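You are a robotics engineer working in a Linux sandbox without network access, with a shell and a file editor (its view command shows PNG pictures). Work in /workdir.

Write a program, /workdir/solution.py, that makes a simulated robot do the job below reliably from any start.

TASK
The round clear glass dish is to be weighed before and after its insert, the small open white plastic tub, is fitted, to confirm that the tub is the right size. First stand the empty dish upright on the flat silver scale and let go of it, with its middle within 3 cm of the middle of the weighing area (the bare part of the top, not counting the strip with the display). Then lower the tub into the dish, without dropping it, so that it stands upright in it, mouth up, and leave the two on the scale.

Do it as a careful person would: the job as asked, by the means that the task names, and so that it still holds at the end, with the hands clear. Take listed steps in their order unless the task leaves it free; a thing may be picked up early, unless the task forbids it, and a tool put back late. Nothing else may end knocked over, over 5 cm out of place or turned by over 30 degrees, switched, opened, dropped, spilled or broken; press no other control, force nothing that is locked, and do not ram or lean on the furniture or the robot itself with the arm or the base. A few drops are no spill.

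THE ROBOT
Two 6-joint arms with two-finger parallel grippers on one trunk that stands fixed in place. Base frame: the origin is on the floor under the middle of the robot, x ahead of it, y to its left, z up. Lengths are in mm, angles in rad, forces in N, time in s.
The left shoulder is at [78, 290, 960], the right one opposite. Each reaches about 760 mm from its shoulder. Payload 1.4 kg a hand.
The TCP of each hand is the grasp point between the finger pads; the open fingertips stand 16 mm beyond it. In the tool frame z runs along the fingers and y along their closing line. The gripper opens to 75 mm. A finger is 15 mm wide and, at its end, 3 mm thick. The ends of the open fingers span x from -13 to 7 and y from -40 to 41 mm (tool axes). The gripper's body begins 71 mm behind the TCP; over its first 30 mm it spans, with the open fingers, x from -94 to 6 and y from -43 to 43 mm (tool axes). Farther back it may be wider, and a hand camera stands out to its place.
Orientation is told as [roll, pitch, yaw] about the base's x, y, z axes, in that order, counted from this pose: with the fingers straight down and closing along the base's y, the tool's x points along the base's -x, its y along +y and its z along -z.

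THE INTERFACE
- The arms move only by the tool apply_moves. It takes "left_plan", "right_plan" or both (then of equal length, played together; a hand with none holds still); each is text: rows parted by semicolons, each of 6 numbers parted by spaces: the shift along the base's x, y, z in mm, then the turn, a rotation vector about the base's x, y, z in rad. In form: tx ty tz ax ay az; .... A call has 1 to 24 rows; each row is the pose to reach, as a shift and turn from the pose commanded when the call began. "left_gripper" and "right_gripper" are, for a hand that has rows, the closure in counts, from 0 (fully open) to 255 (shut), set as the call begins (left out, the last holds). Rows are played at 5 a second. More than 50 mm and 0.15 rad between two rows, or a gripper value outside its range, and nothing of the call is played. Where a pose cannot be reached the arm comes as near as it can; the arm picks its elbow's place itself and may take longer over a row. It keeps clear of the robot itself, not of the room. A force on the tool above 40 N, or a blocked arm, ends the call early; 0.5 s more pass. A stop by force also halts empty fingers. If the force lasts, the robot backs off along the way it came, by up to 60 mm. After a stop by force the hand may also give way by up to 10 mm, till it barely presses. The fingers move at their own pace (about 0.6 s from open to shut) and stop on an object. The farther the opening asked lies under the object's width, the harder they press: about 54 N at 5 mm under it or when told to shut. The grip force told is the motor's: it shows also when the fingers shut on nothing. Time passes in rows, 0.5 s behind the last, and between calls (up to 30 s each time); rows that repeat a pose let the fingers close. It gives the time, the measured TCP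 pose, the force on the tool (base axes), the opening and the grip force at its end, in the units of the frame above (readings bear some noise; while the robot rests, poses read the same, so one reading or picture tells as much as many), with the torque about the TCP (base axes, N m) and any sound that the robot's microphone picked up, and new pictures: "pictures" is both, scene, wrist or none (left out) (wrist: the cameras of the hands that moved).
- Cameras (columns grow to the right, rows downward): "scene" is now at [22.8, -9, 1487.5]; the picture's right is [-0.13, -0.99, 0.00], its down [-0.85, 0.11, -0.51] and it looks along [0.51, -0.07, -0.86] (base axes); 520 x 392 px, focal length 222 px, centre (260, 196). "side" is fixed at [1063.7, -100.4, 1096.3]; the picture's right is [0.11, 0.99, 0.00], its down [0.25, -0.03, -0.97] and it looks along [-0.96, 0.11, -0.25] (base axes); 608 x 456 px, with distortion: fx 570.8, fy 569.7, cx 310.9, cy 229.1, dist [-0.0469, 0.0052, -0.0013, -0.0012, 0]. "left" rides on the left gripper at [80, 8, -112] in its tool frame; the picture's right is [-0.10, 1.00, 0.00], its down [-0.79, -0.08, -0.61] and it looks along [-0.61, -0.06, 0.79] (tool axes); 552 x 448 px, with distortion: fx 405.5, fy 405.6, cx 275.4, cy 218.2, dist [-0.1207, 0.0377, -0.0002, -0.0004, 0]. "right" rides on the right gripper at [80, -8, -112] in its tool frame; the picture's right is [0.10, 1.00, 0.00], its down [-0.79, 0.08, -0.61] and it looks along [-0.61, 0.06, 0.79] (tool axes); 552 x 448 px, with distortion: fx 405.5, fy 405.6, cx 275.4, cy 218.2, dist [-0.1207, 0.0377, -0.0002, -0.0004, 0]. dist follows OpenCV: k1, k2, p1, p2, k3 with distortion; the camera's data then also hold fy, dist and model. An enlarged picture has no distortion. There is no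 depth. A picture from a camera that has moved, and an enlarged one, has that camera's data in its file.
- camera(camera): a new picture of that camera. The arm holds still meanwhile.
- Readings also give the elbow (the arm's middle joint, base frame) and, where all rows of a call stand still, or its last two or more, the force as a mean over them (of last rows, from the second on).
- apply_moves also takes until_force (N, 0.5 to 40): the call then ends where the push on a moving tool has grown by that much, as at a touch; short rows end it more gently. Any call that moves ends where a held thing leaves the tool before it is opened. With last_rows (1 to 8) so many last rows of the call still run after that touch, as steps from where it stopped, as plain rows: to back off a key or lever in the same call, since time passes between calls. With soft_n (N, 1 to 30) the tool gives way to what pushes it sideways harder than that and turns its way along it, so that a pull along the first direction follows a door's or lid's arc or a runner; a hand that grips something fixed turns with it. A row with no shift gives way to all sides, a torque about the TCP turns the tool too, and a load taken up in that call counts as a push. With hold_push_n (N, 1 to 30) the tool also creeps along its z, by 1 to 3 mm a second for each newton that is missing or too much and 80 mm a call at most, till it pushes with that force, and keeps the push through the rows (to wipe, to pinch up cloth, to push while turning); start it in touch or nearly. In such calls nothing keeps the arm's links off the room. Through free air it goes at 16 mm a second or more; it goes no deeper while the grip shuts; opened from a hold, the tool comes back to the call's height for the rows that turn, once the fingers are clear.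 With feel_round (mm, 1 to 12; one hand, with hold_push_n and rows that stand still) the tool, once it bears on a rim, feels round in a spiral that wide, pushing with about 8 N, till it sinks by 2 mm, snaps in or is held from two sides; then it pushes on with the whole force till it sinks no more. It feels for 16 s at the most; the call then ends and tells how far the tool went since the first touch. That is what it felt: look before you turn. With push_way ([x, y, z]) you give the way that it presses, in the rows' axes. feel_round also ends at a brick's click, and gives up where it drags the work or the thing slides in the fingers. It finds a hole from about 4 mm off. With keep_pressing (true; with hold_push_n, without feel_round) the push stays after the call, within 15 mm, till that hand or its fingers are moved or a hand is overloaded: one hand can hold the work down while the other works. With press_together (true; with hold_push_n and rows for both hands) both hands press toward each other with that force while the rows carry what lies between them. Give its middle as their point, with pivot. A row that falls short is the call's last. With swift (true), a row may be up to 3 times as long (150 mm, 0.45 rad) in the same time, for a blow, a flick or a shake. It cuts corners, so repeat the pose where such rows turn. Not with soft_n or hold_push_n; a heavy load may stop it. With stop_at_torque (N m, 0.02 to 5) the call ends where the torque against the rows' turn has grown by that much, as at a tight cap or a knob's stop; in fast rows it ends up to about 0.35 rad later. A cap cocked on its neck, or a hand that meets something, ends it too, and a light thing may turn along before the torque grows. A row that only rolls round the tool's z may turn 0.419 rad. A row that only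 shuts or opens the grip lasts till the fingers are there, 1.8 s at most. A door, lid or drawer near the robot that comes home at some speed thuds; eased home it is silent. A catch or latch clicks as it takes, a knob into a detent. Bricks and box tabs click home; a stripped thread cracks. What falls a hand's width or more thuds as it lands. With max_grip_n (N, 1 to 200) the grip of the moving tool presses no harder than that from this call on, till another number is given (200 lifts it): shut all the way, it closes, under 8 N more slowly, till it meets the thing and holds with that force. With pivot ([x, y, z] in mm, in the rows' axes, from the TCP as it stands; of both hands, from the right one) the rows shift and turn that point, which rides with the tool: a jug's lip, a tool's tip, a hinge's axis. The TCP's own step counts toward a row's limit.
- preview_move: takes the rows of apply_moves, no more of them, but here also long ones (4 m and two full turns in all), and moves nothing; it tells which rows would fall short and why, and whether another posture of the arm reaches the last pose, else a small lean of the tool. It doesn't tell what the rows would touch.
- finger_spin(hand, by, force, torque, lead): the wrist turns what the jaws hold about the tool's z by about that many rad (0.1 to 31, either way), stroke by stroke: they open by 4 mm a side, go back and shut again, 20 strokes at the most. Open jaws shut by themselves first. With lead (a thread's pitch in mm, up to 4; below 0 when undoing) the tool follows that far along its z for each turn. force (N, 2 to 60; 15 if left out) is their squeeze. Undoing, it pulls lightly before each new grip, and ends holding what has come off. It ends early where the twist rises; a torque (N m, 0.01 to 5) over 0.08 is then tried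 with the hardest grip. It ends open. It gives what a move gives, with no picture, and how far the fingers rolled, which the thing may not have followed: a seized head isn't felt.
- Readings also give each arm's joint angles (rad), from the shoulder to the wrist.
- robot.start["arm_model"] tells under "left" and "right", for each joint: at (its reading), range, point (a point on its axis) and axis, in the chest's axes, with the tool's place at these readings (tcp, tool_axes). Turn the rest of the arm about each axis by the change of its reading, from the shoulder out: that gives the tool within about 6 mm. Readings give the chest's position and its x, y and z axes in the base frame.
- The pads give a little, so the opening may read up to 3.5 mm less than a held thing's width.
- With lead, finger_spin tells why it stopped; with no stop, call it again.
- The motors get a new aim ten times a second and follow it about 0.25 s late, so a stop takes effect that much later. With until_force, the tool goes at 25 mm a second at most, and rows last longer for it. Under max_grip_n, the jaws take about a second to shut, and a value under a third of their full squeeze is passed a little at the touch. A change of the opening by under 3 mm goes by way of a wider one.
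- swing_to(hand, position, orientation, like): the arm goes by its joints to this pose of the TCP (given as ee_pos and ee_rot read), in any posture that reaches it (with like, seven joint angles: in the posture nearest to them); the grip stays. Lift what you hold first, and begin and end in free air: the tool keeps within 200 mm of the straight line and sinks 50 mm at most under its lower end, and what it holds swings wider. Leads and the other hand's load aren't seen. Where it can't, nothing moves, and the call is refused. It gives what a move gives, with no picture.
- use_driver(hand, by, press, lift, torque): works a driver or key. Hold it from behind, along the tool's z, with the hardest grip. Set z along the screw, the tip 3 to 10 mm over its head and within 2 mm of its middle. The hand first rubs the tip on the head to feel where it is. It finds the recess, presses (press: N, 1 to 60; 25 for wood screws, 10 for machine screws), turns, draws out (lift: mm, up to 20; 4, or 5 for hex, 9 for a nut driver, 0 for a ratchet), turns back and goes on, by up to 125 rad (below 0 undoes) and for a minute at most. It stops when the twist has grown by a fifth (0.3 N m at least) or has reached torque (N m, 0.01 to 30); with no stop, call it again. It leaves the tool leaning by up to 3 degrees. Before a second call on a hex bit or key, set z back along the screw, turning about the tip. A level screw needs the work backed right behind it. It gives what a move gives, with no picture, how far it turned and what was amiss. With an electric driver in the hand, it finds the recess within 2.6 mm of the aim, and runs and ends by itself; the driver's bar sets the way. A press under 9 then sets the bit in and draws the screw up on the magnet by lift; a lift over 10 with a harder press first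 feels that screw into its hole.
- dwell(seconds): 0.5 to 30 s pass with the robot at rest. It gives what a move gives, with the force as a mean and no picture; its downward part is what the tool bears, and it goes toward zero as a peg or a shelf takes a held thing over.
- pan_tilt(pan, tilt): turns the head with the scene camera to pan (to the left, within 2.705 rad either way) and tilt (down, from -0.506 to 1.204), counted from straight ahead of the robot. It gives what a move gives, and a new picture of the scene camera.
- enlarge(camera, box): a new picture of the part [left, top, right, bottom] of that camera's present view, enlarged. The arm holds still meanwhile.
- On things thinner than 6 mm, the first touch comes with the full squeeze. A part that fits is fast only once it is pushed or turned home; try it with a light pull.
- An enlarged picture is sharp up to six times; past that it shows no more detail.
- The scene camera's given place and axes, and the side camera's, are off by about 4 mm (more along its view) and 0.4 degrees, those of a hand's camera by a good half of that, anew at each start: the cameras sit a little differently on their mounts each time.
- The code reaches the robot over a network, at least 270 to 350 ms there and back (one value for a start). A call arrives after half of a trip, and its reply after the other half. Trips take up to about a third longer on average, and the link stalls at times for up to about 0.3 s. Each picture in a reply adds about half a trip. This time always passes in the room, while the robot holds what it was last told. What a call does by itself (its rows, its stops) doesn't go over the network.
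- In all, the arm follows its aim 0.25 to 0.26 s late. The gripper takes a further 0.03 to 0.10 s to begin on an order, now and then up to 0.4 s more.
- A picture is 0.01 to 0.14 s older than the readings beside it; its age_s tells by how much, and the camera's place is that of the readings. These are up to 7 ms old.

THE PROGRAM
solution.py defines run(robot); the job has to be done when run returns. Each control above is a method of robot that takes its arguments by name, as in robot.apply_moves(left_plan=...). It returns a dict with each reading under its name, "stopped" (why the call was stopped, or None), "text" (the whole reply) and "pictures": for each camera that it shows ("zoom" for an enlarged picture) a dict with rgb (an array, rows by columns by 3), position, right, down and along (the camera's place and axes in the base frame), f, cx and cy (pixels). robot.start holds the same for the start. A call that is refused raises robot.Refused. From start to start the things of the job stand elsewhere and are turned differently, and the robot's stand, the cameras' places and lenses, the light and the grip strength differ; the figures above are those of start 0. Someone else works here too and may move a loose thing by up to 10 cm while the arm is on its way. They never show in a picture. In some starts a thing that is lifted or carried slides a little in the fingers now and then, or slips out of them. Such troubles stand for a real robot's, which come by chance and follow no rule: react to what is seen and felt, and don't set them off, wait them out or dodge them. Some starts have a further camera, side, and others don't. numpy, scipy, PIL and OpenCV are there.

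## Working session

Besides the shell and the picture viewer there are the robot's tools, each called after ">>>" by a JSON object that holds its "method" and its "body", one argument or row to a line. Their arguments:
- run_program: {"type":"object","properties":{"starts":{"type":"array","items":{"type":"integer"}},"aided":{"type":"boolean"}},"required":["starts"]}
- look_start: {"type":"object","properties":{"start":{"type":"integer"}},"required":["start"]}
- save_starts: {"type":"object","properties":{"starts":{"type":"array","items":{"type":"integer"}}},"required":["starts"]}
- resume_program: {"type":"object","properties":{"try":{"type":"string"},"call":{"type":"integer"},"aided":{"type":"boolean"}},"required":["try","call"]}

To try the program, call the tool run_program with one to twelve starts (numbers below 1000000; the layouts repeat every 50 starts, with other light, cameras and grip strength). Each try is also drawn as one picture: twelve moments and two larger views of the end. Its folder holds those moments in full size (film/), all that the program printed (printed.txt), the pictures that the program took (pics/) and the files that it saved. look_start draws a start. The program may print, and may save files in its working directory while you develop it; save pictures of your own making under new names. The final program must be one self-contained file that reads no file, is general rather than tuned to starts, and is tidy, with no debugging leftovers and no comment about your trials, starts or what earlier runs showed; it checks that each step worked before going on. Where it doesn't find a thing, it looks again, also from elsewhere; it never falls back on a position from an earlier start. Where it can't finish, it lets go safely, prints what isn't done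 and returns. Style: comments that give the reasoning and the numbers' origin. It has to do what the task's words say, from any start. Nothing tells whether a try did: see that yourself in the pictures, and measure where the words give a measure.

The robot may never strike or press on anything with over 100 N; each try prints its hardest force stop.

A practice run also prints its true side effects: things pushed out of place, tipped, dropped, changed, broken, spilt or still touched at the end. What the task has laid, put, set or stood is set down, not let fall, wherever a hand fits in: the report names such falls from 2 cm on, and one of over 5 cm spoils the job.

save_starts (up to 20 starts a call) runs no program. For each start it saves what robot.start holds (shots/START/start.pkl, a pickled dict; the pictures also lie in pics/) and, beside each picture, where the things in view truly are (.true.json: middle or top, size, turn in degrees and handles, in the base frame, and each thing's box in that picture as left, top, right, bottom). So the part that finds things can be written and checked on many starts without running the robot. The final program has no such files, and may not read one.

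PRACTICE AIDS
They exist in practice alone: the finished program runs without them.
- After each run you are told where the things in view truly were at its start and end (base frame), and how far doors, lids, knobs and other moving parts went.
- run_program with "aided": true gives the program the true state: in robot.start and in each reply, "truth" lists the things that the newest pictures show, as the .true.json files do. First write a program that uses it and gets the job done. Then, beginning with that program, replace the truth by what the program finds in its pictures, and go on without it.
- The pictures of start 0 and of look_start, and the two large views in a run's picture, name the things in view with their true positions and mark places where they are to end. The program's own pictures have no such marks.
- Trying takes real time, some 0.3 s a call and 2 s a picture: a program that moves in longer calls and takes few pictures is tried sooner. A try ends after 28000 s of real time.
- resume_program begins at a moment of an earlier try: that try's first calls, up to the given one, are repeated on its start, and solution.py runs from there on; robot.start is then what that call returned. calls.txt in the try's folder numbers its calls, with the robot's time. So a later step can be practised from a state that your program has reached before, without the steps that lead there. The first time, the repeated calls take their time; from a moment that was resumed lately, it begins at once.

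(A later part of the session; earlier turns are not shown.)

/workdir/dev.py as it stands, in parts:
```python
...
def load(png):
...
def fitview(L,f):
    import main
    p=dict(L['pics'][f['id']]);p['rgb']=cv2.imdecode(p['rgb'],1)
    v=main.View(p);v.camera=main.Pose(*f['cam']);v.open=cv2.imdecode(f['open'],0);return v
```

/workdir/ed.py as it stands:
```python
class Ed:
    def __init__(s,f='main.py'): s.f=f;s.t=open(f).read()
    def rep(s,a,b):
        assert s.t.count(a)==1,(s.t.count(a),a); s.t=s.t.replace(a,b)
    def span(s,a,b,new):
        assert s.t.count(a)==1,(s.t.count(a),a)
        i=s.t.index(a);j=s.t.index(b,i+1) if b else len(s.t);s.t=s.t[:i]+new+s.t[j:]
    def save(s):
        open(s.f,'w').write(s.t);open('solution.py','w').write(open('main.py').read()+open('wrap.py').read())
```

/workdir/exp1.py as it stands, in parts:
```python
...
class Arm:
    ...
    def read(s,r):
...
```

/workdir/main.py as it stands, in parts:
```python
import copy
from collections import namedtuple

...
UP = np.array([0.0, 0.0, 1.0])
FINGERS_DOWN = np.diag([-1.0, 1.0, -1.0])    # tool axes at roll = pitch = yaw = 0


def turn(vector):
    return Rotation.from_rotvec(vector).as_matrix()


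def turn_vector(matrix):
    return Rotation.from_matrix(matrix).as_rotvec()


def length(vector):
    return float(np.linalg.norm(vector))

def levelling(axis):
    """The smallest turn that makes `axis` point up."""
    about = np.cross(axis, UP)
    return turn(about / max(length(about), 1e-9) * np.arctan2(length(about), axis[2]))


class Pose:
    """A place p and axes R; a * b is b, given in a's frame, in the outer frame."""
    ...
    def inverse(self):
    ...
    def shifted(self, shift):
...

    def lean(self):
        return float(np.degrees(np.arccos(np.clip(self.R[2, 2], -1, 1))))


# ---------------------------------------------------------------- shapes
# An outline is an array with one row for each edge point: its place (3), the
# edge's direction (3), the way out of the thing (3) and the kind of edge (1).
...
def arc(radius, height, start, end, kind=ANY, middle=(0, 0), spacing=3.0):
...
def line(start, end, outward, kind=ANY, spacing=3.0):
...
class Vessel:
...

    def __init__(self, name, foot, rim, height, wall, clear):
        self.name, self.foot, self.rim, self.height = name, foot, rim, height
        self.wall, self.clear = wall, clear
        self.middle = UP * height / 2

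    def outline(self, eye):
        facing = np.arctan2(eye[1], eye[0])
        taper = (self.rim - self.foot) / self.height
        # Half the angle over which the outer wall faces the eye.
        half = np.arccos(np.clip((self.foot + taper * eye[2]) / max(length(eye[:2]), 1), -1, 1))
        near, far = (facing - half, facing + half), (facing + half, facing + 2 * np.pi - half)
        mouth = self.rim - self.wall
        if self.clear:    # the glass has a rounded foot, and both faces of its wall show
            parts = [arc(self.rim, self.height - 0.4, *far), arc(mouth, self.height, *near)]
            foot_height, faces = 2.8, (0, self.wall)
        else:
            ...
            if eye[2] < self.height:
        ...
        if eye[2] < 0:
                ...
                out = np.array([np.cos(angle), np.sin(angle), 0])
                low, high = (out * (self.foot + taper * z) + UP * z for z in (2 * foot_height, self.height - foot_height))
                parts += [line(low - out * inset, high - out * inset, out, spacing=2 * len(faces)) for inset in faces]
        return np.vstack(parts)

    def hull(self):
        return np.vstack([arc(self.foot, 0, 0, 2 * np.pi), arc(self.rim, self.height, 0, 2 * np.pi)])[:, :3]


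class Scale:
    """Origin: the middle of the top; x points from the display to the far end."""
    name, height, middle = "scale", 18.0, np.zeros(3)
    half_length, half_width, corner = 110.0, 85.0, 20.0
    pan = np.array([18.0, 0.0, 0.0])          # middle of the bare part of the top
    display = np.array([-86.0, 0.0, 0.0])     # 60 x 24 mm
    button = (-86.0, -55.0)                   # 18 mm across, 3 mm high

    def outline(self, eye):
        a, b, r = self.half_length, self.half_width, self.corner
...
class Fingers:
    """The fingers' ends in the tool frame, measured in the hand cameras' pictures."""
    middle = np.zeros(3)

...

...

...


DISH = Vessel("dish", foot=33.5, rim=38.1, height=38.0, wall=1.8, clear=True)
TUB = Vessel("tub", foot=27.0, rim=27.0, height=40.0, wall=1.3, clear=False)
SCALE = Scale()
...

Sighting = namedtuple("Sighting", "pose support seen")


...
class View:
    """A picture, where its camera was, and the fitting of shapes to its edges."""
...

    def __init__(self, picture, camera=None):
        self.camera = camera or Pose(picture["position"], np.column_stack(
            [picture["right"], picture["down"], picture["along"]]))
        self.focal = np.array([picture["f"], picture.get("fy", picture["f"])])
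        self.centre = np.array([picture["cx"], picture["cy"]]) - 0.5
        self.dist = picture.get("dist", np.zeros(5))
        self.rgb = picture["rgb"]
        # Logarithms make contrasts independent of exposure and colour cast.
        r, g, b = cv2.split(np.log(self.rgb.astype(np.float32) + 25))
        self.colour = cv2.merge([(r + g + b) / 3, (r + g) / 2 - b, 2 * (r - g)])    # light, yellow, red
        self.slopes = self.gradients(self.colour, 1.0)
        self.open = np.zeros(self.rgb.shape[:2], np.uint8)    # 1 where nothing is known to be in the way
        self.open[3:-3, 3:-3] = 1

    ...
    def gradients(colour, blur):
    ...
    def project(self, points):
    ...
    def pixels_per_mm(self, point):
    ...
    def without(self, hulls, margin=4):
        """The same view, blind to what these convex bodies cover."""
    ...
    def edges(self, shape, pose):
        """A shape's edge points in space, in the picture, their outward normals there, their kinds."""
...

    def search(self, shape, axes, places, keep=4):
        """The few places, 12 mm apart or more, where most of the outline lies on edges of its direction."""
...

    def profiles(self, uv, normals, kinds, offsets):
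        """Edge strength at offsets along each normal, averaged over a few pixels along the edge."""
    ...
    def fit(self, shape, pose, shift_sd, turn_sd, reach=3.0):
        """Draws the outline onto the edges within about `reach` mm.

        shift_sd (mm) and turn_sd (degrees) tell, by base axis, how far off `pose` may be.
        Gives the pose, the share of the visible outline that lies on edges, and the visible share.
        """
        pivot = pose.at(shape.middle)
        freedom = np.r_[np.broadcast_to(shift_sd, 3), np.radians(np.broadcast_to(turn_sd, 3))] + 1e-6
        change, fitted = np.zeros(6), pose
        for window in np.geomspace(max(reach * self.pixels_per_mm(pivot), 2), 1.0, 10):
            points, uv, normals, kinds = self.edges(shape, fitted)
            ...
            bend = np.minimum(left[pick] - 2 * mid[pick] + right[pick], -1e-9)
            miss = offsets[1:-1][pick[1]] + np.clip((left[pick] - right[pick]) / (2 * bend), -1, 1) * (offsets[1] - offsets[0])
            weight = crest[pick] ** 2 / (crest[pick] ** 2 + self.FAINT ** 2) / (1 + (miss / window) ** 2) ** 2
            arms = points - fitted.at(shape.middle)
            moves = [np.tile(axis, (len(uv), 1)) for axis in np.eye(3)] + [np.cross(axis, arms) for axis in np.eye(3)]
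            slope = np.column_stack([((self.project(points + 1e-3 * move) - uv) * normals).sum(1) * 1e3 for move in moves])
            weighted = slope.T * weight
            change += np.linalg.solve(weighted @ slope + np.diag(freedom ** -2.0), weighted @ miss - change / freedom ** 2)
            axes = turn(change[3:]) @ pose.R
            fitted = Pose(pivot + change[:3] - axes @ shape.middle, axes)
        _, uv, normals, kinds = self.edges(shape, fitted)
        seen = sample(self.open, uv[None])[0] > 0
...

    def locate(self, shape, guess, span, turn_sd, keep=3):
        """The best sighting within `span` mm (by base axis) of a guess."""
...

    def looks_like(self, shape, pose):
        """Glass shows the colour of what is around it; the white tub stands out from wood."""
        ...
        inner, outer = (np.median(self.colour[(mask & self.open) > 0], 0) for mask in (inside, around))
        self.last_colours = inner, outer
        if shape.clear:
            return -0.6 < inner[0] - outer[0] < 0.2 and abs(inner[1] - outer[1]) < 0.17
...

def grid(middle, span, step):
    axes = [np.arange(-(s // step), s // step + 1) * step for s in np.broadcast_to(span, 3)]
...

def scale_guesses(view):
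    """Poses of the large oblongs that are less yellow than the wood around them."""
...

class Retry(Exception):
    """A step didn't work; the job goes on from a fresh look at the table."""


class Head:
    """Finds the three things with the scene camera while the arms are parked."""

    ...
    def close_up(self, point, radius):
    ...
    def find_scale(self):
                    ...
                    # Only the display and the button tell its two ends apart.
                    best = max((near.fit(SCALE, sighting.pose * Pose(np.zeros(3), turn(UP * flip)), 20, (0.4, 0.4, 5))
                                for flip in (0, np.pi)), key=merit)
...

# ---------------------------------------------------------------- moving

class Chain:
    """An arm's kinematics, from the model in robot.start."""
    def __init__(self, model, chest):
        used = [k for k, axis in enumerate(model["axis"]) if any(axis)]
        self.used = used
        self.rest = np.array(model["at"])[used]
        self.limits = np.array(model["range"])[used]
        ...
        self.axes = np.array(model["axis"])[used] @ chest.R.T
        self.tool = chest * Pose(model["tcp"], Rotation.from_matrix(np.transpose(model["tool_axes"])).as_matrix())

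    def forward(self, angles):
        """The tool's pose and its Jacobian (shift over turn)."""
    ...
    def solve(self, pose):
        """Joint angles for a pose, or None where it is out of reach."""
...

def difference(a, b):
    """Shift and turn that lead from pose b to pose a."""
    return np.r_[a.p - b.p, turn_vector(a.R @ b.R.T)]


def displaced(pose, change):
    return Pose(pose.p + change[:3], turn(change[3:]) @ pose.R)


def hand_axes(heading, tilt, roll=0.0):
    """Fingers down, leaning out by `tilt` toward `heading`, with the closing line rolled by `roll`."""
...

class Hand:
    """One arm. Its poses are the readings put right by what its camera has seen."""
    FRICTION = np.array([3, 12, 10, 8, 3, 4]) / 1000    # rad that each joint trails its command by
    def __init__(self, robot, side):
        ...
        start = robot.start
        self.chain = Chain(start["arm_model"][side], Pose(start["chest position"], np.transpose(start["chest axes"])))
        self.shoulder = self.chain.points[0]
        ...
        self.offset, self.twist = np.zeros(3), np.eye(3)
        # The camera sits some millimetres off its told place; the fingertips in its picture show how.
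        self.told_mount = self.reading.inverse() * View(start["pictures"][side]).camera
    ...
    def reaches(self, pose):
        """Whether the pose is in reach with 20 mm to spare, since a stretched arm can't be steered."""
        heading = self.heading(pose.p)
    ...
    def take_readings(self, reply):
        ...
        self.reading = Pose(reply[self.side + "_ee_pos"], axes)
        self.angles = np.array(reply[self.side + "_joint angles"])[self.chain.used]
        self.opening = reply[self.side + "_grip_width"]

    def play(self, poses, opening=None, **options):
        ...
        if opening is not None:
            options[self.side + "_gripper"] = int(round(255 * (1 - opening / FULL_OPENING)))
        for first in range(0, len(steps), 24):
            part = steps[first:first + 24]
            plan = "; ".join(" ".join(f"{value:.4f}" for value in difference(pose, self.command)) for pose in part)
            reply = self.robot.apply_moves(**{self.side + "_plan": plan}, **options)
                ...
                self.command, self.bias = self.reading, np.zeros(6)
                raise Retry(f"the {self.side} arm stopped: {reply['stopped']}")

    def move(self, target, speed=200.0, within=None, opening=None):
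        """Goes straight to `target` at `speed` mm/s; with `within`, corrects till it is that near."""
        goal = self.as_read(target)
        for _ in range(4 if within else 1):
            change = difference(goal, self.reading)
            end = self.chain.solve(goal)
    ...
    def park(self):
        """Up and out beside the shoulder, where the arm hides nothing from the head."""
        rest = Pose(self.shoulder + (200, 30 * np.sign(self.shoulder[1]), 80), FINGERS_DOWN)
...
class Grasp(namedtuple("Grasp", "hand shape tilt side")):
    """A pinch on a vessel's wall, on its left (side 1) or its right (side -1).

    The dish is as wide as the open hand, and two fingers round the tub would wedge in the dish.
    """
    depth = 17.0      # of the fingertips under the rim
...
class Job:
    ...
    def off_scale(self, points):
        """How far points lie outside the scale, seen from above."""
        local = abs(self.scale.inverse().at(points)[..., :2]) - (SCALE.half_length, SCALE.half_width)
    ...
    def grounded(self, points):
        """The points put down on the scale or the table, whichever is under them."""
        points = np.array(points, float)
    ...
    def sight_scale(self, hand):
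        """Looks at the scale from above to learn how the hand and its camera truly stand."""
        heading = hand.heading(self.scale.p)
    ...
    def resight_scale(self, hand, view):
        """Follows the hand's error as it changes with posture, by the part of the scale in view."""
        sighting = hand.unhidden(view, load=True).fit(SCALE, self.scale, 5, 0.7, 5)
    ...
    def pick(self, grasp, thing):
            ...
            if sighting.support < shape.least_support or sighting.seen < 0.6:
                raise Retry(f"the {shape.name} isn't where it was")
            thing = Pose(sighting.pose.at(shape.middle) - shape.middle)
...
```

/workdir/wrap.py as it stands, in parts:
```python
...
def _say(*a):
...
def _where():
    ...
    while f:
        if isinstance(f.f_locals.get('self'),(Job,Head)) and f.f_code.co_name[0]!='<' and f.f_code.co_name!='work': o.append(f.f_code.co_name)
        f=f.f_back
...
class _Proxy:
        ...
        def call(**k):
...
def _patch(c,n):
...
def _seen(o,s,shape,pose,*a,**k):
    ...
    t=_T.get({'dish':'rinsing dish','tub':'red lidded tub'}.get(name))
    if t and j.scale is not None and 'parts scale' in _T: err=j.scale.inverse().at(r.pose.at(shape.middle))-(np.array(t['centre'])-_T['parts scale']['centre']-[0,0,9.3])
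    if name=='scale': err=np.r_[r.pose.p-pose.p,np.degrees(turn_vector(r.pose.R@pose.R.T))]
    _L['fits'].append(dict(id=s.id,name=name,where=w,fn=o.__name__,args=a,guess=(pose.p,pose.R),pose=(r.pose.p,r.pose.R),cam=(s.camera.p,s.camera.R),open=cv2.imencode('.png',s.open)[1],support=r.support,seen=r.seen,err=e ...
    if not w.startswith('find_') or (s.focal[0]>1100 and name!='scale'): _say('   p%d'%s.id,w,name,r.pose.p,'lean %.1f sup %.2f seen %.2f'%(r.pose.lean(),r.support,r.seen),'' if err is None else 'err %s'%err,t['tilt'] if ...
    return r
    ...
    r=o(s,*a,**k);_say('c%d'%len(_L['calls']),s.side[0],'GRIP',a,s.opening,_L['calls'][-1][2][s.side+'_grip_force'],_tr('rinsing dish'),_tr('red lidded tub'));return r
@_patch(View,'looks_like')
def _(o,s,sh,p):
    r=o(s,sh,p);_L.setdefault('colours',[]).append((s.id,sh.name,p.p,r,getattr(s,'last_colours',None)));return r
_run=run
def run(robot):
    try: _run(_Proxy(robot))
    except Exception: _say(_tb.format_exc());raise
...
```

```bash
cd /workdir && cp main.py main_draft1.py && cat > e1.py <<'E'
from ed import Ed
e=Ed()
e.rep('import copy\n','''"""Stands the glass dish on the scale, lets go of it, and lowers the white tub into it.

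The three things are found by fitting their outlines to edges in the pictures: first with the
head camera, then from close by with the camera of the working hand. The arm's readings are a
centimetre and some degrees off, so the hand steers by what it sees, not by them alone.
After every step, and after any trouble, the head looks afresh and the next step follows
from what it finds. Lengths are in mm and angles in rad, unless said otherwise.
"""
import copy
''')
e.rep('''    # tool axes at roll = pitch = yaw = 0

''','''    # tool axes at roll = pitch = yaw = 0
FULL_OPENING = 75.0
ROW_TIME = 0.2                               # s
CLEARANCE = 12.0                             # under a carried thing: three times the hand's error in height


class Retry(Exception):
    """A step didn't work; the job goes on from a fresh look at the table."""


# ---------------------------------------------------------------- geometry
''')
e.rep('''class Retry(Exception):
    """A step didn't work; the job goes on from a fresh look at the table."""


class Head''','class Head')
e.rep('''def levelling(axis):''','''def apart(a, b):
    """The distance between places, seen from above."""
    return np.linalg.norm((a - b)[..., :2], axis=-1)


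def square_axes(*axes):
    """The rotation nearest to three axes that were given in rounded figures."""
    u, _, vt = np.linalg.svd(np.column_stack(axes))
    return u @ vt


def grid(span, step):
    """Shifts of up to `span` either way along each axis."""
    axes = [np.arange(-(s // step), s // step + 1) * step for s in np.broadcast_to(span, 3)]
    return np.stack(np.meshgrid(*axes), -1).reshape(-1, 3)


def levelling(axis):''')
e.rep('''    def lean(self):
        return float(np.degrees(np.arccos(np.clip(self.R[2, 2], -1, 1))))
''','''    def turned(self, rotation, pivot=(0, 0, 0)):
        """Turned by a rotation of the outer frame about a point of its own."""
        return Pose(self.at(pivot) - rotation @ self.R @ pivot, rotation @ self.R)

    def lean(self):
        """Degrees between its z and the vertical."""
        return float(np.degrees(np.arccos(np.clip(self.R[2, 2], -1, 1))))


def difference(a, b):
    """Shift and turn that lead from pose b to pose a."""
    return np.r_[a.p - b.p, turn_vector(a.R @ b.R.T)]


def displaced(pose, change):
    return Pose(pose.p + change[:3], turn(change[3:]) @ pose.R)
''')
e.rep('''def difference(a, b):
    """Shift and turn that lead from pose b to pose a."""
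    return np.r_[a.p - b.p, turn_vector(a.R @ b.R.T)]


def displaced(pose, change):
    return Pose(pose.p + change[:3], turn(change[3:]) @ pose.R)


def hand_axes''','def hand_axes')
e.rep('''# An outline is an array''','''# The sizes are those of the things themselves, measured in calibrated pictures.
# An outline is an array''')
e.span('    def __init__(self, name, foot, rim','        # Half the angle','''    def __init__(self, name, foot, rim, height, wall, floor, clear):
        self.name, self.clear = name, clear
        self.foot, self.rim = foot, rim    # outer radii
        self.height, self.wall, self.floor = height, wall, floor
        self.taper = (rim - foot) / height
        self.middle = UP * height / 2
        # The share of its outline that must lie on edges. Glass loses some of its edges in glare.
        self.least_support = 0.7 if clear else 0.8

    def outline(self, eye):
        """The edges that show from `eye`, a place in the vessel's frame."""
        facing = np.arctan2(eye[1], eye[0])
''')
e.rep('(self.foot + taper * eye[2])','(self.foot + self.taper * eye[2])')
e.rep('''                low, high = (out * (self.foot + taper * z) + UP * z for z in (2 * foot_height, self.height - foot_height))
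''','''                low, high = (out * (self.foot + self.taper * z) + UP * z
                             for z in (2 * foot_height, self.height - foot_height))
''')
e.rep('''arc(self.rim, self.height, 0, 2 * np.pi)])[:, :3]
''','''arc(self.rim, self.height, 0, 2 * np.pi)])[:, :3]

    def at_rest(self, pose):
        """A fitted pose without spin, and upright if its lean is within the fit's error."""
        axes = np.eye(3) if pose.lean() < 8 else levelling(pose.R[:, 2]).T
        return pose.turned(axes @ pose.R.T, self.middle)

    def leaning(self, pose):
        """The ways it may lie after a slip, propped on the scale's edge or the dish's wall."""
        return [pose.turned(turn(turn(UP * way) @ (lean, 0, 0)), self.middle).shifted(UP * 7)
                for lean in (0.3, 0.55) for way in np.arange(8) * np.pi / 4]
''')
e.rep('wall=1.8, clear','wall=1.8, floor=4.0, clear')
e.rep('wall=1.3, clear','wall=1.3, floor=1.3, clear')
e.span('    def __init__(self, picture, camera=None)','        self.focal','''    def __init__(self, picture):
        self.camera = Pose(picture["position"], square_axes(picture["right"], picture["down"], picture["along"]))
''')
e.rep('''        self.rgb = picture["rgb"]
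''','')
e.rep('np.log(self.rgb.astype','np.log(picture["rgb"].astype')
e.rep('np.zeros(self.rgb.shape[:2], np.uint8)','np.zeros(r.shape, np.uint8)')
e.span('    def search(self','    def profiles','''    def edge_maps(self, zoom, bins=12):
        """For each direction, a smaller picture of how surely an edge runs that way near each pixel."""
        gx, gy = self.gradients(cv2.resize(self.colour, None, fx=zoom, fy=zoom, interpolation=cv2.INTER_AREA), 0.7)
        hidden = cv2.resize(self.open, gx.shape[1::-1], interpolation=cv2.INTER_NEAREST) == 0
        hidden[[0, -1]] = hidden[:, [0, -1]] = True
        strength = [np.linalg.norm(gx * np.cos(a) + gy * np.sin(a), axis=2).astype(np.float32)
                    for a in np.arange(bins) * np.pi / bins]
        maps = []
        for k in range(bins):
            edge = np.maximum(strength[k] - 1.5 * strength[k - bins // 2], 0)
            edge = cv2.GaussianBlur(cv2.dilate(edge ** 2 / (edge ** 2 + self.FAINT ** 2), None), (0, 0), 0.8)
            maps.append(np.where(hidden, CHANCE, edge))
        return np.array(maps)

    def search(self, shape, guesses, shifts, keep):
        """For each guess, the `keep` shifts of it, 12 mm apart or more, that put most of its outline on edges."""
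        zoom = min(1.0, 1.0 / self.pixels_per_mm(guesses[0].p + shifts.mean(0)))    # a pixel to the millimetre
        maps = self.edge_maps(zoom)
        bins, rows, columns = maps.shape
        # The outline hardly changes within 30 mm, so shifts in one cell share it.
        labels = np.unique(((shifts + 15) // 30).astype(int), axis=0, return_inverse=True)[1].ravel()
        cells = [np.flatnonzero(labels == label) for label in range(labels.max() + 1)]
        for guess in guesses:
            scores = np.zeros(len(shifts))
            for cell in cells:
                middle = shifts[cell].mean(0)
                points, _, normals, _ = (part[::2] for part in self.edges(shape, guess.shifted(middle)))
                way = np.round(np.arctan2(normals[:, 1], normals[:, 0]) * bins / np.pi).astype(int) % bins
                uv = ((self.project(points + (shifts[cell] - middle)[:, None]) + 0.5) * zoom).astype(int)
                scores[cell] = maps[way, uv[..., 1].clip(0, rows - 1), uv[..., 0].clip(0, columns - 1)].mean(1)
            for _ in range(keep):
                best = shifts[scores.argmax()]
                scores[np.linalg.norm(shifts - best, axis=1) < 12] = 0
                yield guess.shifted(best)

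''')
e.rep('''Sighting = namedtuple("Sighting", "pose support seen")
''','''# support: the share of the visible outline that lies on edges; seen: the share that is visible.
Sighting = namedtuple("Sighting", "pose support seen")
CHANCE = 0.3    # the support that an outline gets from clutter alone


def merit(sighting):
    return (sighting.support - CHANCE) * sighting.seen


def tiltable(degrees):
    """Freedom to lean but not to spin, which a round thing wouldn't show."""
    return degrees, degrees, 0
''')
e.span('def grid(middle, span','def scale_guesses','')
e.rep('''        shift_sd (mm) and turn_sd (degrees) tell, by base axis, how far off `pose` may be.
        Gives the pose, the share of the visible outline that lies on edges, and the visible share.
''','''        shift_sd (mm) and turn_sd (degrees) tell, axis by axis, how far off `pose` may be.
''')
e.rep('''            miss = offsets[1:-1][pick[1]] + np.clip((left[pick] - right[pick]) / (2 * bend), -1, 1) * (offsets[1] - offsets[0])
''','''            between = np.clip((left[pick] - right[pick]) / (2 * bend), -1, 1)
            miss = offsets[1:-1][pick[1]] + between * (offsets[1] - offsets[0])
            # One step of weighted least squares on the six ways that the shape can move.
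''')
e.rep('''            slope = np.column_stack([((self.project(points + 1e-3 * move) - uv) * normals).sum(1) * 1e3 for move in moves])
''','''            slope = ((self.project(points + 1e-3 * np.array(moves)) - uv) * normals).sum(2).T * 1e3
''')
e.rep('''            axes = turn(change[3:]) @ pose.R
            fitted = Pose(pivot + change[:3] - axes @ shape.middle, axes)
''','''            fitted = pose.turned(turn(change[3:]), shape.middle).shifted(change[:3])
''')
e.rep('''        pivot = pose.at(shape.middle)
''','')
e.rep('self.pixels_per_mm(pivot)','self.pixels_per_mm(pose.at(shape.middle))')
e.span('    def locate(self','    def looks_like','''    def locate(self, shape, guess, span, turn_sd, others=()):
        """The best sighting within `span` mm of a guess or, if that is poor, of the other guesses.

        A less likely start has to do clearly better, since a vessel has many near-parallel edges.
        """
        step = max(2.0, float(np.max(span)) / 12)
        shift_sd = np.maximum(span, 1) / 2
        best = self.fit(shape, guess, shift_sd, turn_sd)
        for guesses, keep, margin in (([guess], 3, 0.02), (others, 1, 0.06)):
            if guesses and best.support < 1 - 2 * margin:
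                rival = max((self.fit(shape, pose, shift_sd, turn_sd, 1.2 * step)
                             for pose in self.search(shape, guesses, grid(span, step), keep)), key=merit)
                if merit(rival) > merit(best) + margin:
                    best = rival
        return best

    def candidates(self, shape, guesses, places, lean_sd):
        """Likely sightings of a vessel at any of the places, the best first."""
        found = [self.fit(shape, pose, (5, 5, 2), tiltable(lean_sd))
                 for pose in self.search(shape, guesses, places, 6 // len(guesses) or 1)]
        return sorted((s for s in found if s.support > 0.5 and s.seen > 0.6 and self.looks_like(shape, s.pose)),
                      key=merit, reverse=True)

''')
e.rep('''        self.last_colours = inner, outer
''','')
e.rep('''    """Finds the three things with the scene camera while the arms are parked."""''','''    """The scene camera. Its frame, with distances set by the scale's known size, is the job's frame."""''')
e.span('                    best = max((near.fit(SCALE','# ---------------------------------------------------------------- moving','''                    best = max((near.fit(SCALE, sighting.pose.turned(turn(UP * flip)), 20, (0.4, 0.4, 5))
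                                for flip in (0, np.pi)), key=merit)
                    if best.support > 0.85:
                        return best.pose.turned(levelling(best.pose.R[:, 2]))
        raise Retry("the scale isn't to be seen")

    def confirm(self, shape, candidates):
        """The pose of the first of the two best candidates that holds in a close-up, or None."""
        for candidate in candidates[:2]:
            sighting = self.close_up(candidate.pose.p, 100).fit(shape, candidate.pose, (5, 5, 0.5), tiltable(2), 2)
            if sighting.support > 0.85:
                return shape.at_rest(sighting.pose)
        return None


''')
e.rep('''        used = [k for k, axis in enumerate(model["axis"]) if any(axis)]
        self.used = used
''','''        self.used = used = [k for k, axis in enumerate(model["axis"]) if any(axis)]
''')
e.rep('Rotation.from_matrix(np.transpose(model["tool_axes"])).as_matrix()','square_axes(*model["tool_axes"])')
e.span('class Hand:',None,open('tail.py').read())
e.save()
E
cat > tail.py <<'E'
# held: the thing's pose in the tool frame; origin: where it stood.
Load = namedtuple("Load", "shape held origin")


class Hand:
    """One arm. Its poses are the readings put right by what its camera has seen."""
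    # What each joint trails its command by: half the play that shows when it is moved to and fro.
    FRICTION = np.array([3, 12, 10, 8, 3, 4]) / 1000
    MOST_BIAS = np.repeat([15, 0.03], 3)    # at 0.5 N to the mm, a blocked hand then presses with under 10 N

    def __init__(self, robot, side):
        self.robot, self.side = robot, side
        start = robot.start
        self.chain = Chain(start["arm_model"][side], Pose(start["chest position"], square_axes(*start["chest axes"])))
        self.shoulder = self.chain.points[0]
        self.take_readings(start)
        self.command, self.bias = self.reading, np.zeros(6)    # bias: what the command must lie beyond the aim
        self.offset, self.twist = np.zeros(3), np.eye(3)       # the readings' error
        self.told_mount = self.reading.inverse() * View(start["pictures"][side]).camera
        self.mount = self.told_mount
        self.load = None

    @property
    def pose(self):
        return Pose(self.reading.p + self.offset, self.reading.R @ self.twist)

    @property
    def foot(self):
        """Where the middle of the held thing's foot is."""
        return self.pose.at(self.load.held.p)

    @property
    def holding(self):
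        """Flat pads on a curved wall stay about 4 mm apart; empty, they meet."""
        return self.load is not None and self.opening > 1.2

    def as_read(self, pose):
        return Pose(pose.p - self.offset, pose.R @ self.twist.T)

    def heading(self, point):
        return np.arctan2(point[1] - self.shoulder[1], point[0] - self.shoulder[0])

    def outward(self, point):
        """Axes at a point: away from the shoulder, to the left of that, up."""
        return turn(UP * self.heading(point))

    def reaches(self, pose):
        """Whether the pose is in reach with 20 mm to spare, since a stretched arm can't be steered."""
        return all(self.chain.solve(self.as_read(pose).shifted(self.outward(pose.p) @ (spare, 0, 0))) is not None
                   for spare in (20, 0))

    def take_readings(self, reply):
        axes = Rotation.from_euler("xyz", reply[self.side + "_ee_rot"]).as_matrix() @ FINGERS_DOWN
        self.reading = Pose(reply[self.side + "_ee_pos"], axes)
        self.angles = np.array(reply[self.side + "_joint angles"])[self.chain.used]
        self.opening = reply[self.side + "_grip_width"]

    def play(self, poses, opening=None, **options):
        """Sends command poses as rows, split to keep within 50 mm and 0.15 rad a row and 24 rows a call."""
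        steps, last = [], self.command
        for pose in poses:
            change = difference(pose, last)
            count = int(max(length(change[:3]) / 45, length(change[3:]) / 0.13)) + 1
            steps += [displaced(last, change * (k + 1) / count) for k in range(count)]
            last = pose
        if opening is not None:
            options[self.side + "_gripper"] = int(round(255 * np.clip(1 - opening / FULL_OPENING, 0, 1)))
        for first in range(0, len(steps), 24):
            part = steps[first:first + 24]
            plan = "; ".join(" ".join(f"{value:.4f}" for value in difference(pose, self.command)) for pose in part)
            reply = self.robot.apply_moves(**{self.side + "_plan": plan}, **options)
            self.take_readings(reply)
            self.command = part[-1]
            if reply["stopped"]:
                self.command, self.bias = self.reading, np.zeros(6)
                raise Retry(f"the {self.side} arm stopped: {reply['stopped']}")

    def move(self, target, speed=200.0, within=None, opening=None):
        """Goes straight to `target` at `speed` mm/s; with `within`, corrects till it is that near.

        Gives the distance that is left.
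        """
        goal, free_bias = self.as_read(target), self.bias
        end = self.chain.solve(goal)
        jacobian = self.chain.forward(self.angles if end is None else end)[1]
        for _ in range(4):
            change = difference(goal, self.reading)
            ways = np.linalg.lstsq(jacobian, change, rcond=None)[0]
            # Lead each joint by its friction, and drop the lead at the end so that the arm doesn't creep on.
            lead = jacobian @ (self.FRICTION * np.tanh(ways / 0.003))
            count = int(max(length(change[:3]) / (speed * ROW_TIME), length(change[3:]) / 0.11)) + 1
            path = [displaced(self.reading, change * min(1, (k + 1) / count)) for k in range(count + 3)]
            self.play([displaced(pose, lead + self.bias) for pose in path] + [displaced(goal, self.bias)], opening)
            miss = difference(goal, self.reading)
            if not within or length(miss[:3]) < within:
                break
            self.bias = np.clip(self.bias + 0.5 * miss, -self.MOST_BIAS, self.MOST_BIAS)
        else:
            self.bias = free_bias    # something is in the way, which says nothing about the arm
        return length(miss[:3])

    def grip(self, opening):
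        # 30 N holds sixty times the dish's weight and spares the thin walls. Six rows let the fingers arrive.
        self.play([self.command] * 6, opening, max_grip_n=30)

    def park(self):
        """Up and out beside the shoulder, where the arm hides nothing from the head."""
        rest = Pose(self.shoulder + (200, 30 * np.sign(self.shoulder[1]), 80), FINGERS_DOWN)
        if length(rest.p - self.pose.p) > 30:
            if self.pose.p[2] < rest.p[2] - 90:    # still down among the things
                back = self.shoulder - self.pose.p
                self.move(self.pose.shifted(UP * 45), speed=60)
                self.move(self.pose.shifted(UP * 70 + back * 40 / length(back)))
            self.move(rest, opening=FULL_OPENING)

    def look(self):
        view = View(self.robot.camera(camera=self.side)["pictures"][self.side])
        self.reading = view.camera * self.told_mount.inverse()
        view.camera = self.pose * self.mount
        return view

    def unhidden(self, view, behind_load=False):
        """The view without what the gripper covers and, if asked, without what its load covers."""
        hulls = Fingers(self.opening).hulls()
        if behind_load:
            hulls.append(self.load.held.at(self.load.shape.hull()))
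        return view.without([self.pose.at(hull) for hull in hulls])

    def learn_mount(self, view):
        """The camera sits some millimetres off its told place; the fingertips in its picture show how."""
        view.camera = self.told_mount
        sighting = view.locate(Fingers(self.opening), Pose(np.zeros(3)), 10, 0)
        if sighting.support > 0.8:
            self.mount = sighting.pose.inverse() * self.told_mount
        view.camera = self.pose * self.mount

    def correct(self, view, seen, known):
        """Puts the hand's pose right, so that a thing that it has `seen` lies where it is `known` to be."""
        true_pose = known * seen.inverse() * self.pose
        self.offset, self.twist = true_pose.p - self.reading.p, self.reading.R.T @ true_pose.R
        view.camera = self.pose * self.mount

    def check_load(self):
        """Makes sure that the thing is still held, sees how it sits now, and gives the view."""
        shape, held, _ = self.load
        view = self.look()
        in_tool = self.unhidden(view)
        in_tool.camera = self.mount
        # Its wall stays between the pads: it can only slide along them and swing about the closing line.
        swung = [held.turned(turn((0, angle, 0)), shape.middle) for angle in (-0.5, -0.25, 0.25, 0.5)]
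        sighting = in_tool.locate(shape, held, (12, 0, 12), (2, 6, 2), swung)
        if not self.holding or sighting.support < shape.least_support:
            raise Retry(f"the {shape.name} isn't in the fingers as it should be")
        self.load = self.load._replace(held=sighting.pose)
        return view

    def bring(self, place, speed, within=None):
        """Moves the held thing upright, with the middle of its foot at `place`; gives the distance left."""
        axes = levelling((self.pose * self.load.held).R[:, 2]) @ self.pose.R
        axes = turn(UP * (self.heading(place) - np.arctan2(-axes[0, 1], axes[1, 1]))) @ axes
        return self.move(Pose(place - axes @ self.load.held.p, axes), speed, within)

    def lower(self, place):
        """Lowers the held thing at `place` till it stands; tells whether it does.

        The force reading is too coarse for that, but the hand stops following its command.
        """
        for depth in (4, 9, 14, 19, 24):
            self.bring(place - UP * depth, speed=15)
            if self.foot[2] > place[2] - depth + 2.2:    # in free air it comes within 2 mm
                return True
        return False

    def let_go(self):
        """Opens only a little, as the gap between tub and dish is 9 mm, and draws out upward."""
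        self.grip(min(self.opening + (15 if self.load.shape is DISH else 5), 20))
        self.load = None
        self.move(self.pose.shifted(UP * 28), speed=30)


# ---------------------------------------------------------------- the job

class Grasp(namedtuple("Grasp", "hand shape tilt side opening")):
    """A pinch on a vessel's wall, on its left (side 1) or its right (side -1).

    The dish is as wide as the open hand, and two fingers round the tub would wedge in the dish.
    """
    DEPTH = 17.0    # of the fingertips under the rim; deeper, the finger is too thick for the gap round the tub

    def at(self, thing):
        """The tool's pose for the vessel at the pose `thing`."""
        shape = self.shape
        axes = hand_axes(self.hand.heading(thing.p), self.tilt, -self.side * shape.taper)
        ahead = 21 * self.tilt - 12    # centres on the wall the wedge of finger that is under the rim
        aside = self.side * (shape.rim - shape.wall / 2 - shape.taper * self.DEPTH)
        tip = self.hand.outward(thing.p) @ (ahead, aside, shape.height - self.DEPTH)
        return thing * Pose(tip - axes @ (5, 0, 15), axes)    # that corner of the leaning finger is its lowest

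    def room(self, thing, other_shape, other):
        """How far the open fingers and the camera (25 mm round its lens) stay from the other vessel."""
        tool = self.at(thing)
        fingers = Fingers(self.opening).outline(None)[:, :3]
        points = np.vstack([tool.at(fingers), tool.at(self.hand.mount.p) + grid(25, 25)])
        return np.maximum(apart(points, other.p) - other_shape.rim,
                          points[:, 2] - other.p[2] - other_shape.height).min()


def other_than(shape):
    return TUB if shape is DISH else DISH


class Job:
    OFF_PAN = 22.0    # the task allows 30 mm; the rest is for the error of sight and a nudge by the tub

    def __init__(self, robot):
        self.head = Head(robot)
        self.hands = [Hand(robot, "right"), Hand(robot, "left")]
        self.scale = None
        self.where = {}          # each vessel's pose when it was last seen
        self.tub_spot = None     # where the tub last stood on the table
        self.lowered = False     # whether the tub got into the dish by being set down

    # ---- what there is to see

    @property
    def pan(self):
        return self.scale.at(SCALE.pan)

    def off_scale(self, points):
        """How far points lie outside the scale, seen from above."""
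        local = abs(self.scale.inverse().at(points)[..., :2]) - (SCALE.half_length, SCALE.half_width)
        return np.linalg.norm(np.maximum(local, 0), axis=-1)

    def grounded(self, points):
        """The points put down on the scale or the table, whichever is under them."""
        points = np.array(points, float)
        points[..., 2] = self.scale.p[2] - SCALE.height * (self.off_scale(points) > 0)
        return points

    def tub_in_dish(self):
        return apart(self.where[TUB].p, self.where[DISH].p) < DISH.rim

    def dish_on_pan(self):
        dish = self.where[DISH]
        return dish.lean() < 1 and apart(dish.p, self.pan) < self.OFF_PAN + 5 * self.tub_in_dish()

    def survey(self):
        """Finds the scale, the dish and the tub anew."""
        for hand in self.hands:
            hand.park()
        self.scale = self.head.find_scale()
        for shape in (TUB, DISH):
            found = self.find_by_head(shape) or self.find_by_hand(shape)
            if not found:
                raise Retry(f"the {shape.name} isn't to be seen standing anywhere")
            self.where[shape] = found
        if self.off_scale(self.where[TUB].p) > TUB.rim:
            self.tub_spot = self.grounded(self.where[TUB].p)

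    def find_by_head(self, shape):
        """Looks within a push's length (10 cm) of where the vessel was, then all round the scale."""
        upright = Pose(np.zeros(3))
        searches = [(self.scale.p + (50, aside, 0), 300, [upright], 0.5) for aside in (0, 250, -250)]
        if shape in self.where:
            last = self.where[shape].p
            searches[:0] = [(last, 130, [upright], 0.5), (last, 130, shape.leaning(upright), 6)]
        for middle, span, guesses, lean_sd in searches:
            view = self.head.close_up(middle, min(span + 20, 260))
            places = self.grounded(middle + grid((span, span, 0), 2.5))
            found = self.head.confirm(shape, view.candidates(shape, guesses, places, lean_sd))
            if found:
                return found
        return None

    def find_by_hand(self, shape):
        """Looks from elsewhere: with each hand's camera, on the scale and on that hand's side of it."""
        for hand in self.hands[::-1]:
            side = np.sign(hand.shoulder[1])
            self.sight_scale(hand)
            found = []
            for shift in ((0, 0, 0), (-30, 170 * side, 0), (130, 170 * side, 0)):
                self.hover(hand, self.scale.p + shift)
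                places = self.grounded(self.scale.p + shift + grid((140, 140, 0), 2.5))
                found = [s for s in hand.unhidden(hand.look()).candidates(shape, [Pose(np.zeros(3))], places, 1)
                         if s.support > 0.85]
                if found:
                    break
            hand.park()
            if found:
                return Pose(self.grounded(found[0].pose.p))
        return None

    def hover(self, hand, point):
        """Holds the camera where a scale's length round `point` is in its picture."""
        stand = point + hand.outward(point) @ (-140, 0, 170)
        hand.move(Pose(stand, hand_axes(hand.heading(point), np.radians(10))), within=5, opening=FULL_OPENING)

    def sight_scale(self, hand):
        """Looks at the scale from above to learn how the hand and its camera truly stand."""
        self.hover(hand, self.scale.p)
        view = hand.look()
        hand.learn_mount(view)
        rough = hand.unhidden(view).locate(SCALE, self.scale, (50, 50, 40), 5)
        sighting = hand.unhidden(view).fit(SCALE, rough.pose, 20, 5, 4)
        if sighting.support < 0.85 or sighting.seen < 0.5:
            raise Retry("the hand doesn't see the scale where it was")
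        hand.correct(view, sighting.pose, self.scale)

    def resight_scale(self, hand, view):
        """Follows the hand's error as it changes with posture, by the part of the scale in view."""
        sighting = hand.unhidden(view, behind_load=True).fit(SCALE, self.scale, 5, 0.7, 6)
        if sighting.support < 0.7 or sighting.seen < 0.05:
            raise Retry("the scale isn't where it was")
        hand.correct(view, sighting.pose, self.scale)

    def resight(self, hand, view, shape, span):
        """Finds a standing vessel in the hand's view, within `span` of where it was."""
        thing = self.where[shape]
        sighting = hand.unhidden(view, behind_load=hand.holding).locate(
            shape, thing, span, tiltable(1 if thing.lean() < 1 else 5))
        if sighting.support < shape.least_support or sighting.seen < 0.4:
            raise Retry(f"the {shape.name} isn't where it was")
        self.where[shape] = shape.at_rest(sighting.pose)

    # ---- handling

    def choose(self, shape, end):
        """The most upright grasp that reaches the vessel and `end`, on the side with room for it."""
        thing, other = self.where[shape], other_than(shape)
        choices = []
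        for tilt in np.radians(range(15, 60, 5)):    # the more the hand leans out, the farther it reaches
            for hand in self.hands:
                for side in (-1, 1):
                    grasp = Grasp(hand, shape, tilt, side, 0.9 * shape.rim)
                    if all(hand.reaches(grasp.at(pose)) for pose in (thing, Pose(end), Pose(end + UP * 50))):
                        if grasp.room(thing, other, self.where[other]) > 8:
                            return grasp
                        choices.append(grasp._replace(opening=10.0))
        if not choices:
            raise Retry(f"the {shape.name} is out of reach")
        return max(choices[:4], key=lambda grasp: grasp.room(thing, other, self.where[other]))

    def pick(self, shape, end):
        """Takes up a vessel that is to go to `end`; gives the hand."""
        grasp = self.choose(shape, end)
        hand, origin = grasp.hand, self.where[shape].p
        self.sight_scale(hand)
        # Come in along the camera's line of sight and look again at each stage: the thing may be moved.
        for height, span in ((90, 30), (50, 12), (28, 8), (0, 6)):
            thing = self.where[shape]
            back = thing.R @ hand.outward(thing.p) @ (-0.6 * max(height - 20, 0), 0, height)
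            hand.move(grasp.at(thing).shifted(back), speed=200 if height > 60 else 50,
                      within=None if height > 40 else 2, opening=grasp.opening)
            self.resight(hand, hand.look(), shape, span)
        thing = self.where[shape]
        if length(grasp.at(thing).p - hand.pose.p) > 7:
            raise Retry(f"the fingers didn't get round the {shape.name}'s wall")
        # The shutting fingers centre the wall between them.
        held = hand.pose.inverse() * thing
        held.p[1] = (grasp.at(thing).inverse() * thing).p[1]
        hand.load = Load(shape, held, self.grounded(origin))
        # The head knows the thing's height better than the hand knows its own.
        hand.offset = hand.offset + UP * np.clip(origin[2] - thing.p[2], -10, 10)
        hand.grip(0)
        hand.move(hand.pose.shifted(UP * CLEARANCE), speed=40)
        hand.check_load()
        return hand

    def carry(self, hand, place):
        """Takes the held thing to just above `place`, no higher than what lies on the way needs."""
        shape, start = hand.load.shape, hand.foot
        other = other_than(shape)
        way = np.linspace(start, place, 40)
        level = max(place[2], start[2] - CLEARANCE)
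        if self.off_scale(way).min() < shape.rim + 10:
            level = max(level, self.scale.p[2])
        if apart(way[1:], self.where[other].p).min() < DISH.rim + TUB.rim + 8:
            level = max(level, self.where[other].at(other.hull())[:, 2].max())
        level += CLEARANCE
        if start[2] < level - 4:
            hand.bring(np.r_[start[:2], level], speed=60, within=3)
        if hand.bring(np.r_[place[:2], level], speed=100, within=4) > 10:
            raise Retry(f"the {shape.name} can't be brought to its place")

    def set_down(self, hand, place):
        """Stands the held thing at `place`, lets go, and sees that it stays there."""
        shape = hand.load.shape
        hand.bring(place + UP * 4, speed=30, within=2.5)
        hand.check_load()
        if not hand.lower(place) or hand.foot[2] > place[2] + 9:
            raise Retry(f"the {shape.name} doesn't come to stand")
        self.where[shape] = Pose(hand.foot)
        hand.let_go()
        self.resight(hand, hand.look(), shape, (10, 10, 4))

    def recover(self, hand):
        """Frees a hand after trouble. What it still holds goes back to where it stood."""
        if hand.load:
            shape, _, origin = hand.load
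            self.where[shape] = Pose(self.grounded(hand.foot))
            if hand.holding:
                self.carry(hand, origin)
                hand.lower(origin)
                self.where[shape] = Pose(origin)
            hand.let_go()

    # ---- the steps

    def clear_tub(self):
        """The dish has to stand on the scale empty first, so the tub makes way."""
        if self.tub_spot is None:
            raise Retry("the tub is in the dish's way, and no free spot for it is known")
        hand = self.pick(TUB, self.tub_spot)
        self.carry(hand, self.tub_spot)
        self.set_down(hand, self.tub_spot)

    def place_dish(self):
        hand = self.pick(DISH, self.pan)
        self.carry(hand, self.pan)
        self.resight_scale(hand, hand.check_load())
        self.set_down(hand, self.pan)

    def insert_tub(self):
        self.lowered = False
        dish = self.where[DISH].p
        hand = self.pick(TUB, dish)
        share = (DISH.rim + TUB.rim + 15) / max(apart(hand.foot, dish), 1)
        if share < 1:    # stay low as far as the dish's side
            self.carry(hand, dish + (hand.foot - dish) * (share, share, 0))
            hand.check_load()
        self.carry(hand, dish)
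        # There are 9 mm to spare all round at the rim; the side with the finger gets 2 mm more.
        aside = (hand.foot - hand.pose.p) * (1, 1, 0)
        aside *= 2 / length(aside)
        for height in (DISH.height + 5, DISH.height / 2 + 3, None):
            view = hand.check_load()
            self.resight_scale(hand, view)
            self.resight(hand, view, DISH, (12, 12, 2))
            if height and hand.bring(self.where[DISH].p + aside + UP * height, speed=30, within=2) > 6:
                raise Retry("the tub has caught on the dish")
        self.set_down(hand, self.where[DISH].p + aside + UP * DISH.floor)
        self.lowered = True

    def next_step(self):
        """What the last survey calls for; None when the job is done."""
        if not self.dish_on_pan():
            in_the_way = self.tub_in_dish() or apart(self.where[TUB].p, self.pan) < DISH.rim + TUB.rim + 25
            return self.clear_tub if in_the_way else self.place_dish
        seated = self.tub_in_dish() and self.where[TUB].lean() < 1
        return None if seated and self.lowered else self.insert_tub


def run(robot):
    job = Job(robot)
    undone = "the dish isn't on the scale and the tub isn't in it"
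    for _ in range(12):    # three rounds do it when nothing goes wrong
        try:
            for hand in job.hands:
                job.recover(hand)
            job.survey()
            step = job.next_step()
            if step is None:
                print("Done: the dish stands on the scale with the tub upright in it.")
                return
            step()
        except (Retry, robot.Refused) as trouble:
            print(f"Trouble: {trouble}.")
    print(f"Not done: {undone}.")
E
python3 e1.py && python3 -c "import main" && cat > e2.py <<'E'
from ed import Ed
e=Ed('wrap.py')
e.rep("isinstance(f.f_locals.get('self'),(Job,Head))","isinstance(f.f_locals.get('self'),(Job,Head,Hand))")
e.rep("    if t and j.scale is not None and 'parts scale' in _T: err=j.scale.inverse().at(r.pose.at(shape.middle))","""    P=r.pose
    if w.startswith('check_load'): P=[h for h in j.hands if h.load][0].pose*P
    if t and j.scale is not None and 'parts scale' in _T: err=j.scale.inverse().at(P.at(shape.middle))""")
e.rep("if not w.startswith('find_') or (s.focal[0]>1100 and name!='scale'): _say('   p%d'%s.id,w,name,r.pose.p,'lean %.1f sup %.2f seen %.2f'%(r.pose.lean()","if not w.startswith('find_'): _say('   p%d'%s.id,w,name,P.p,'lean %.1f sup %.2f seen %.2f'%(P.lean()")
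e.span("@_patch(View,'looks_like')","_run=run","")
e.rep("_run=run\n","#INJECT\n_run=run\n")
e.save()
E
python3 e2.py; sed -i 's/v=main.View(p);/v=main.View(p);v.rgb=p["rgb"];/' dev.py; wc -l main.py
```

```text
1005 main.py
```

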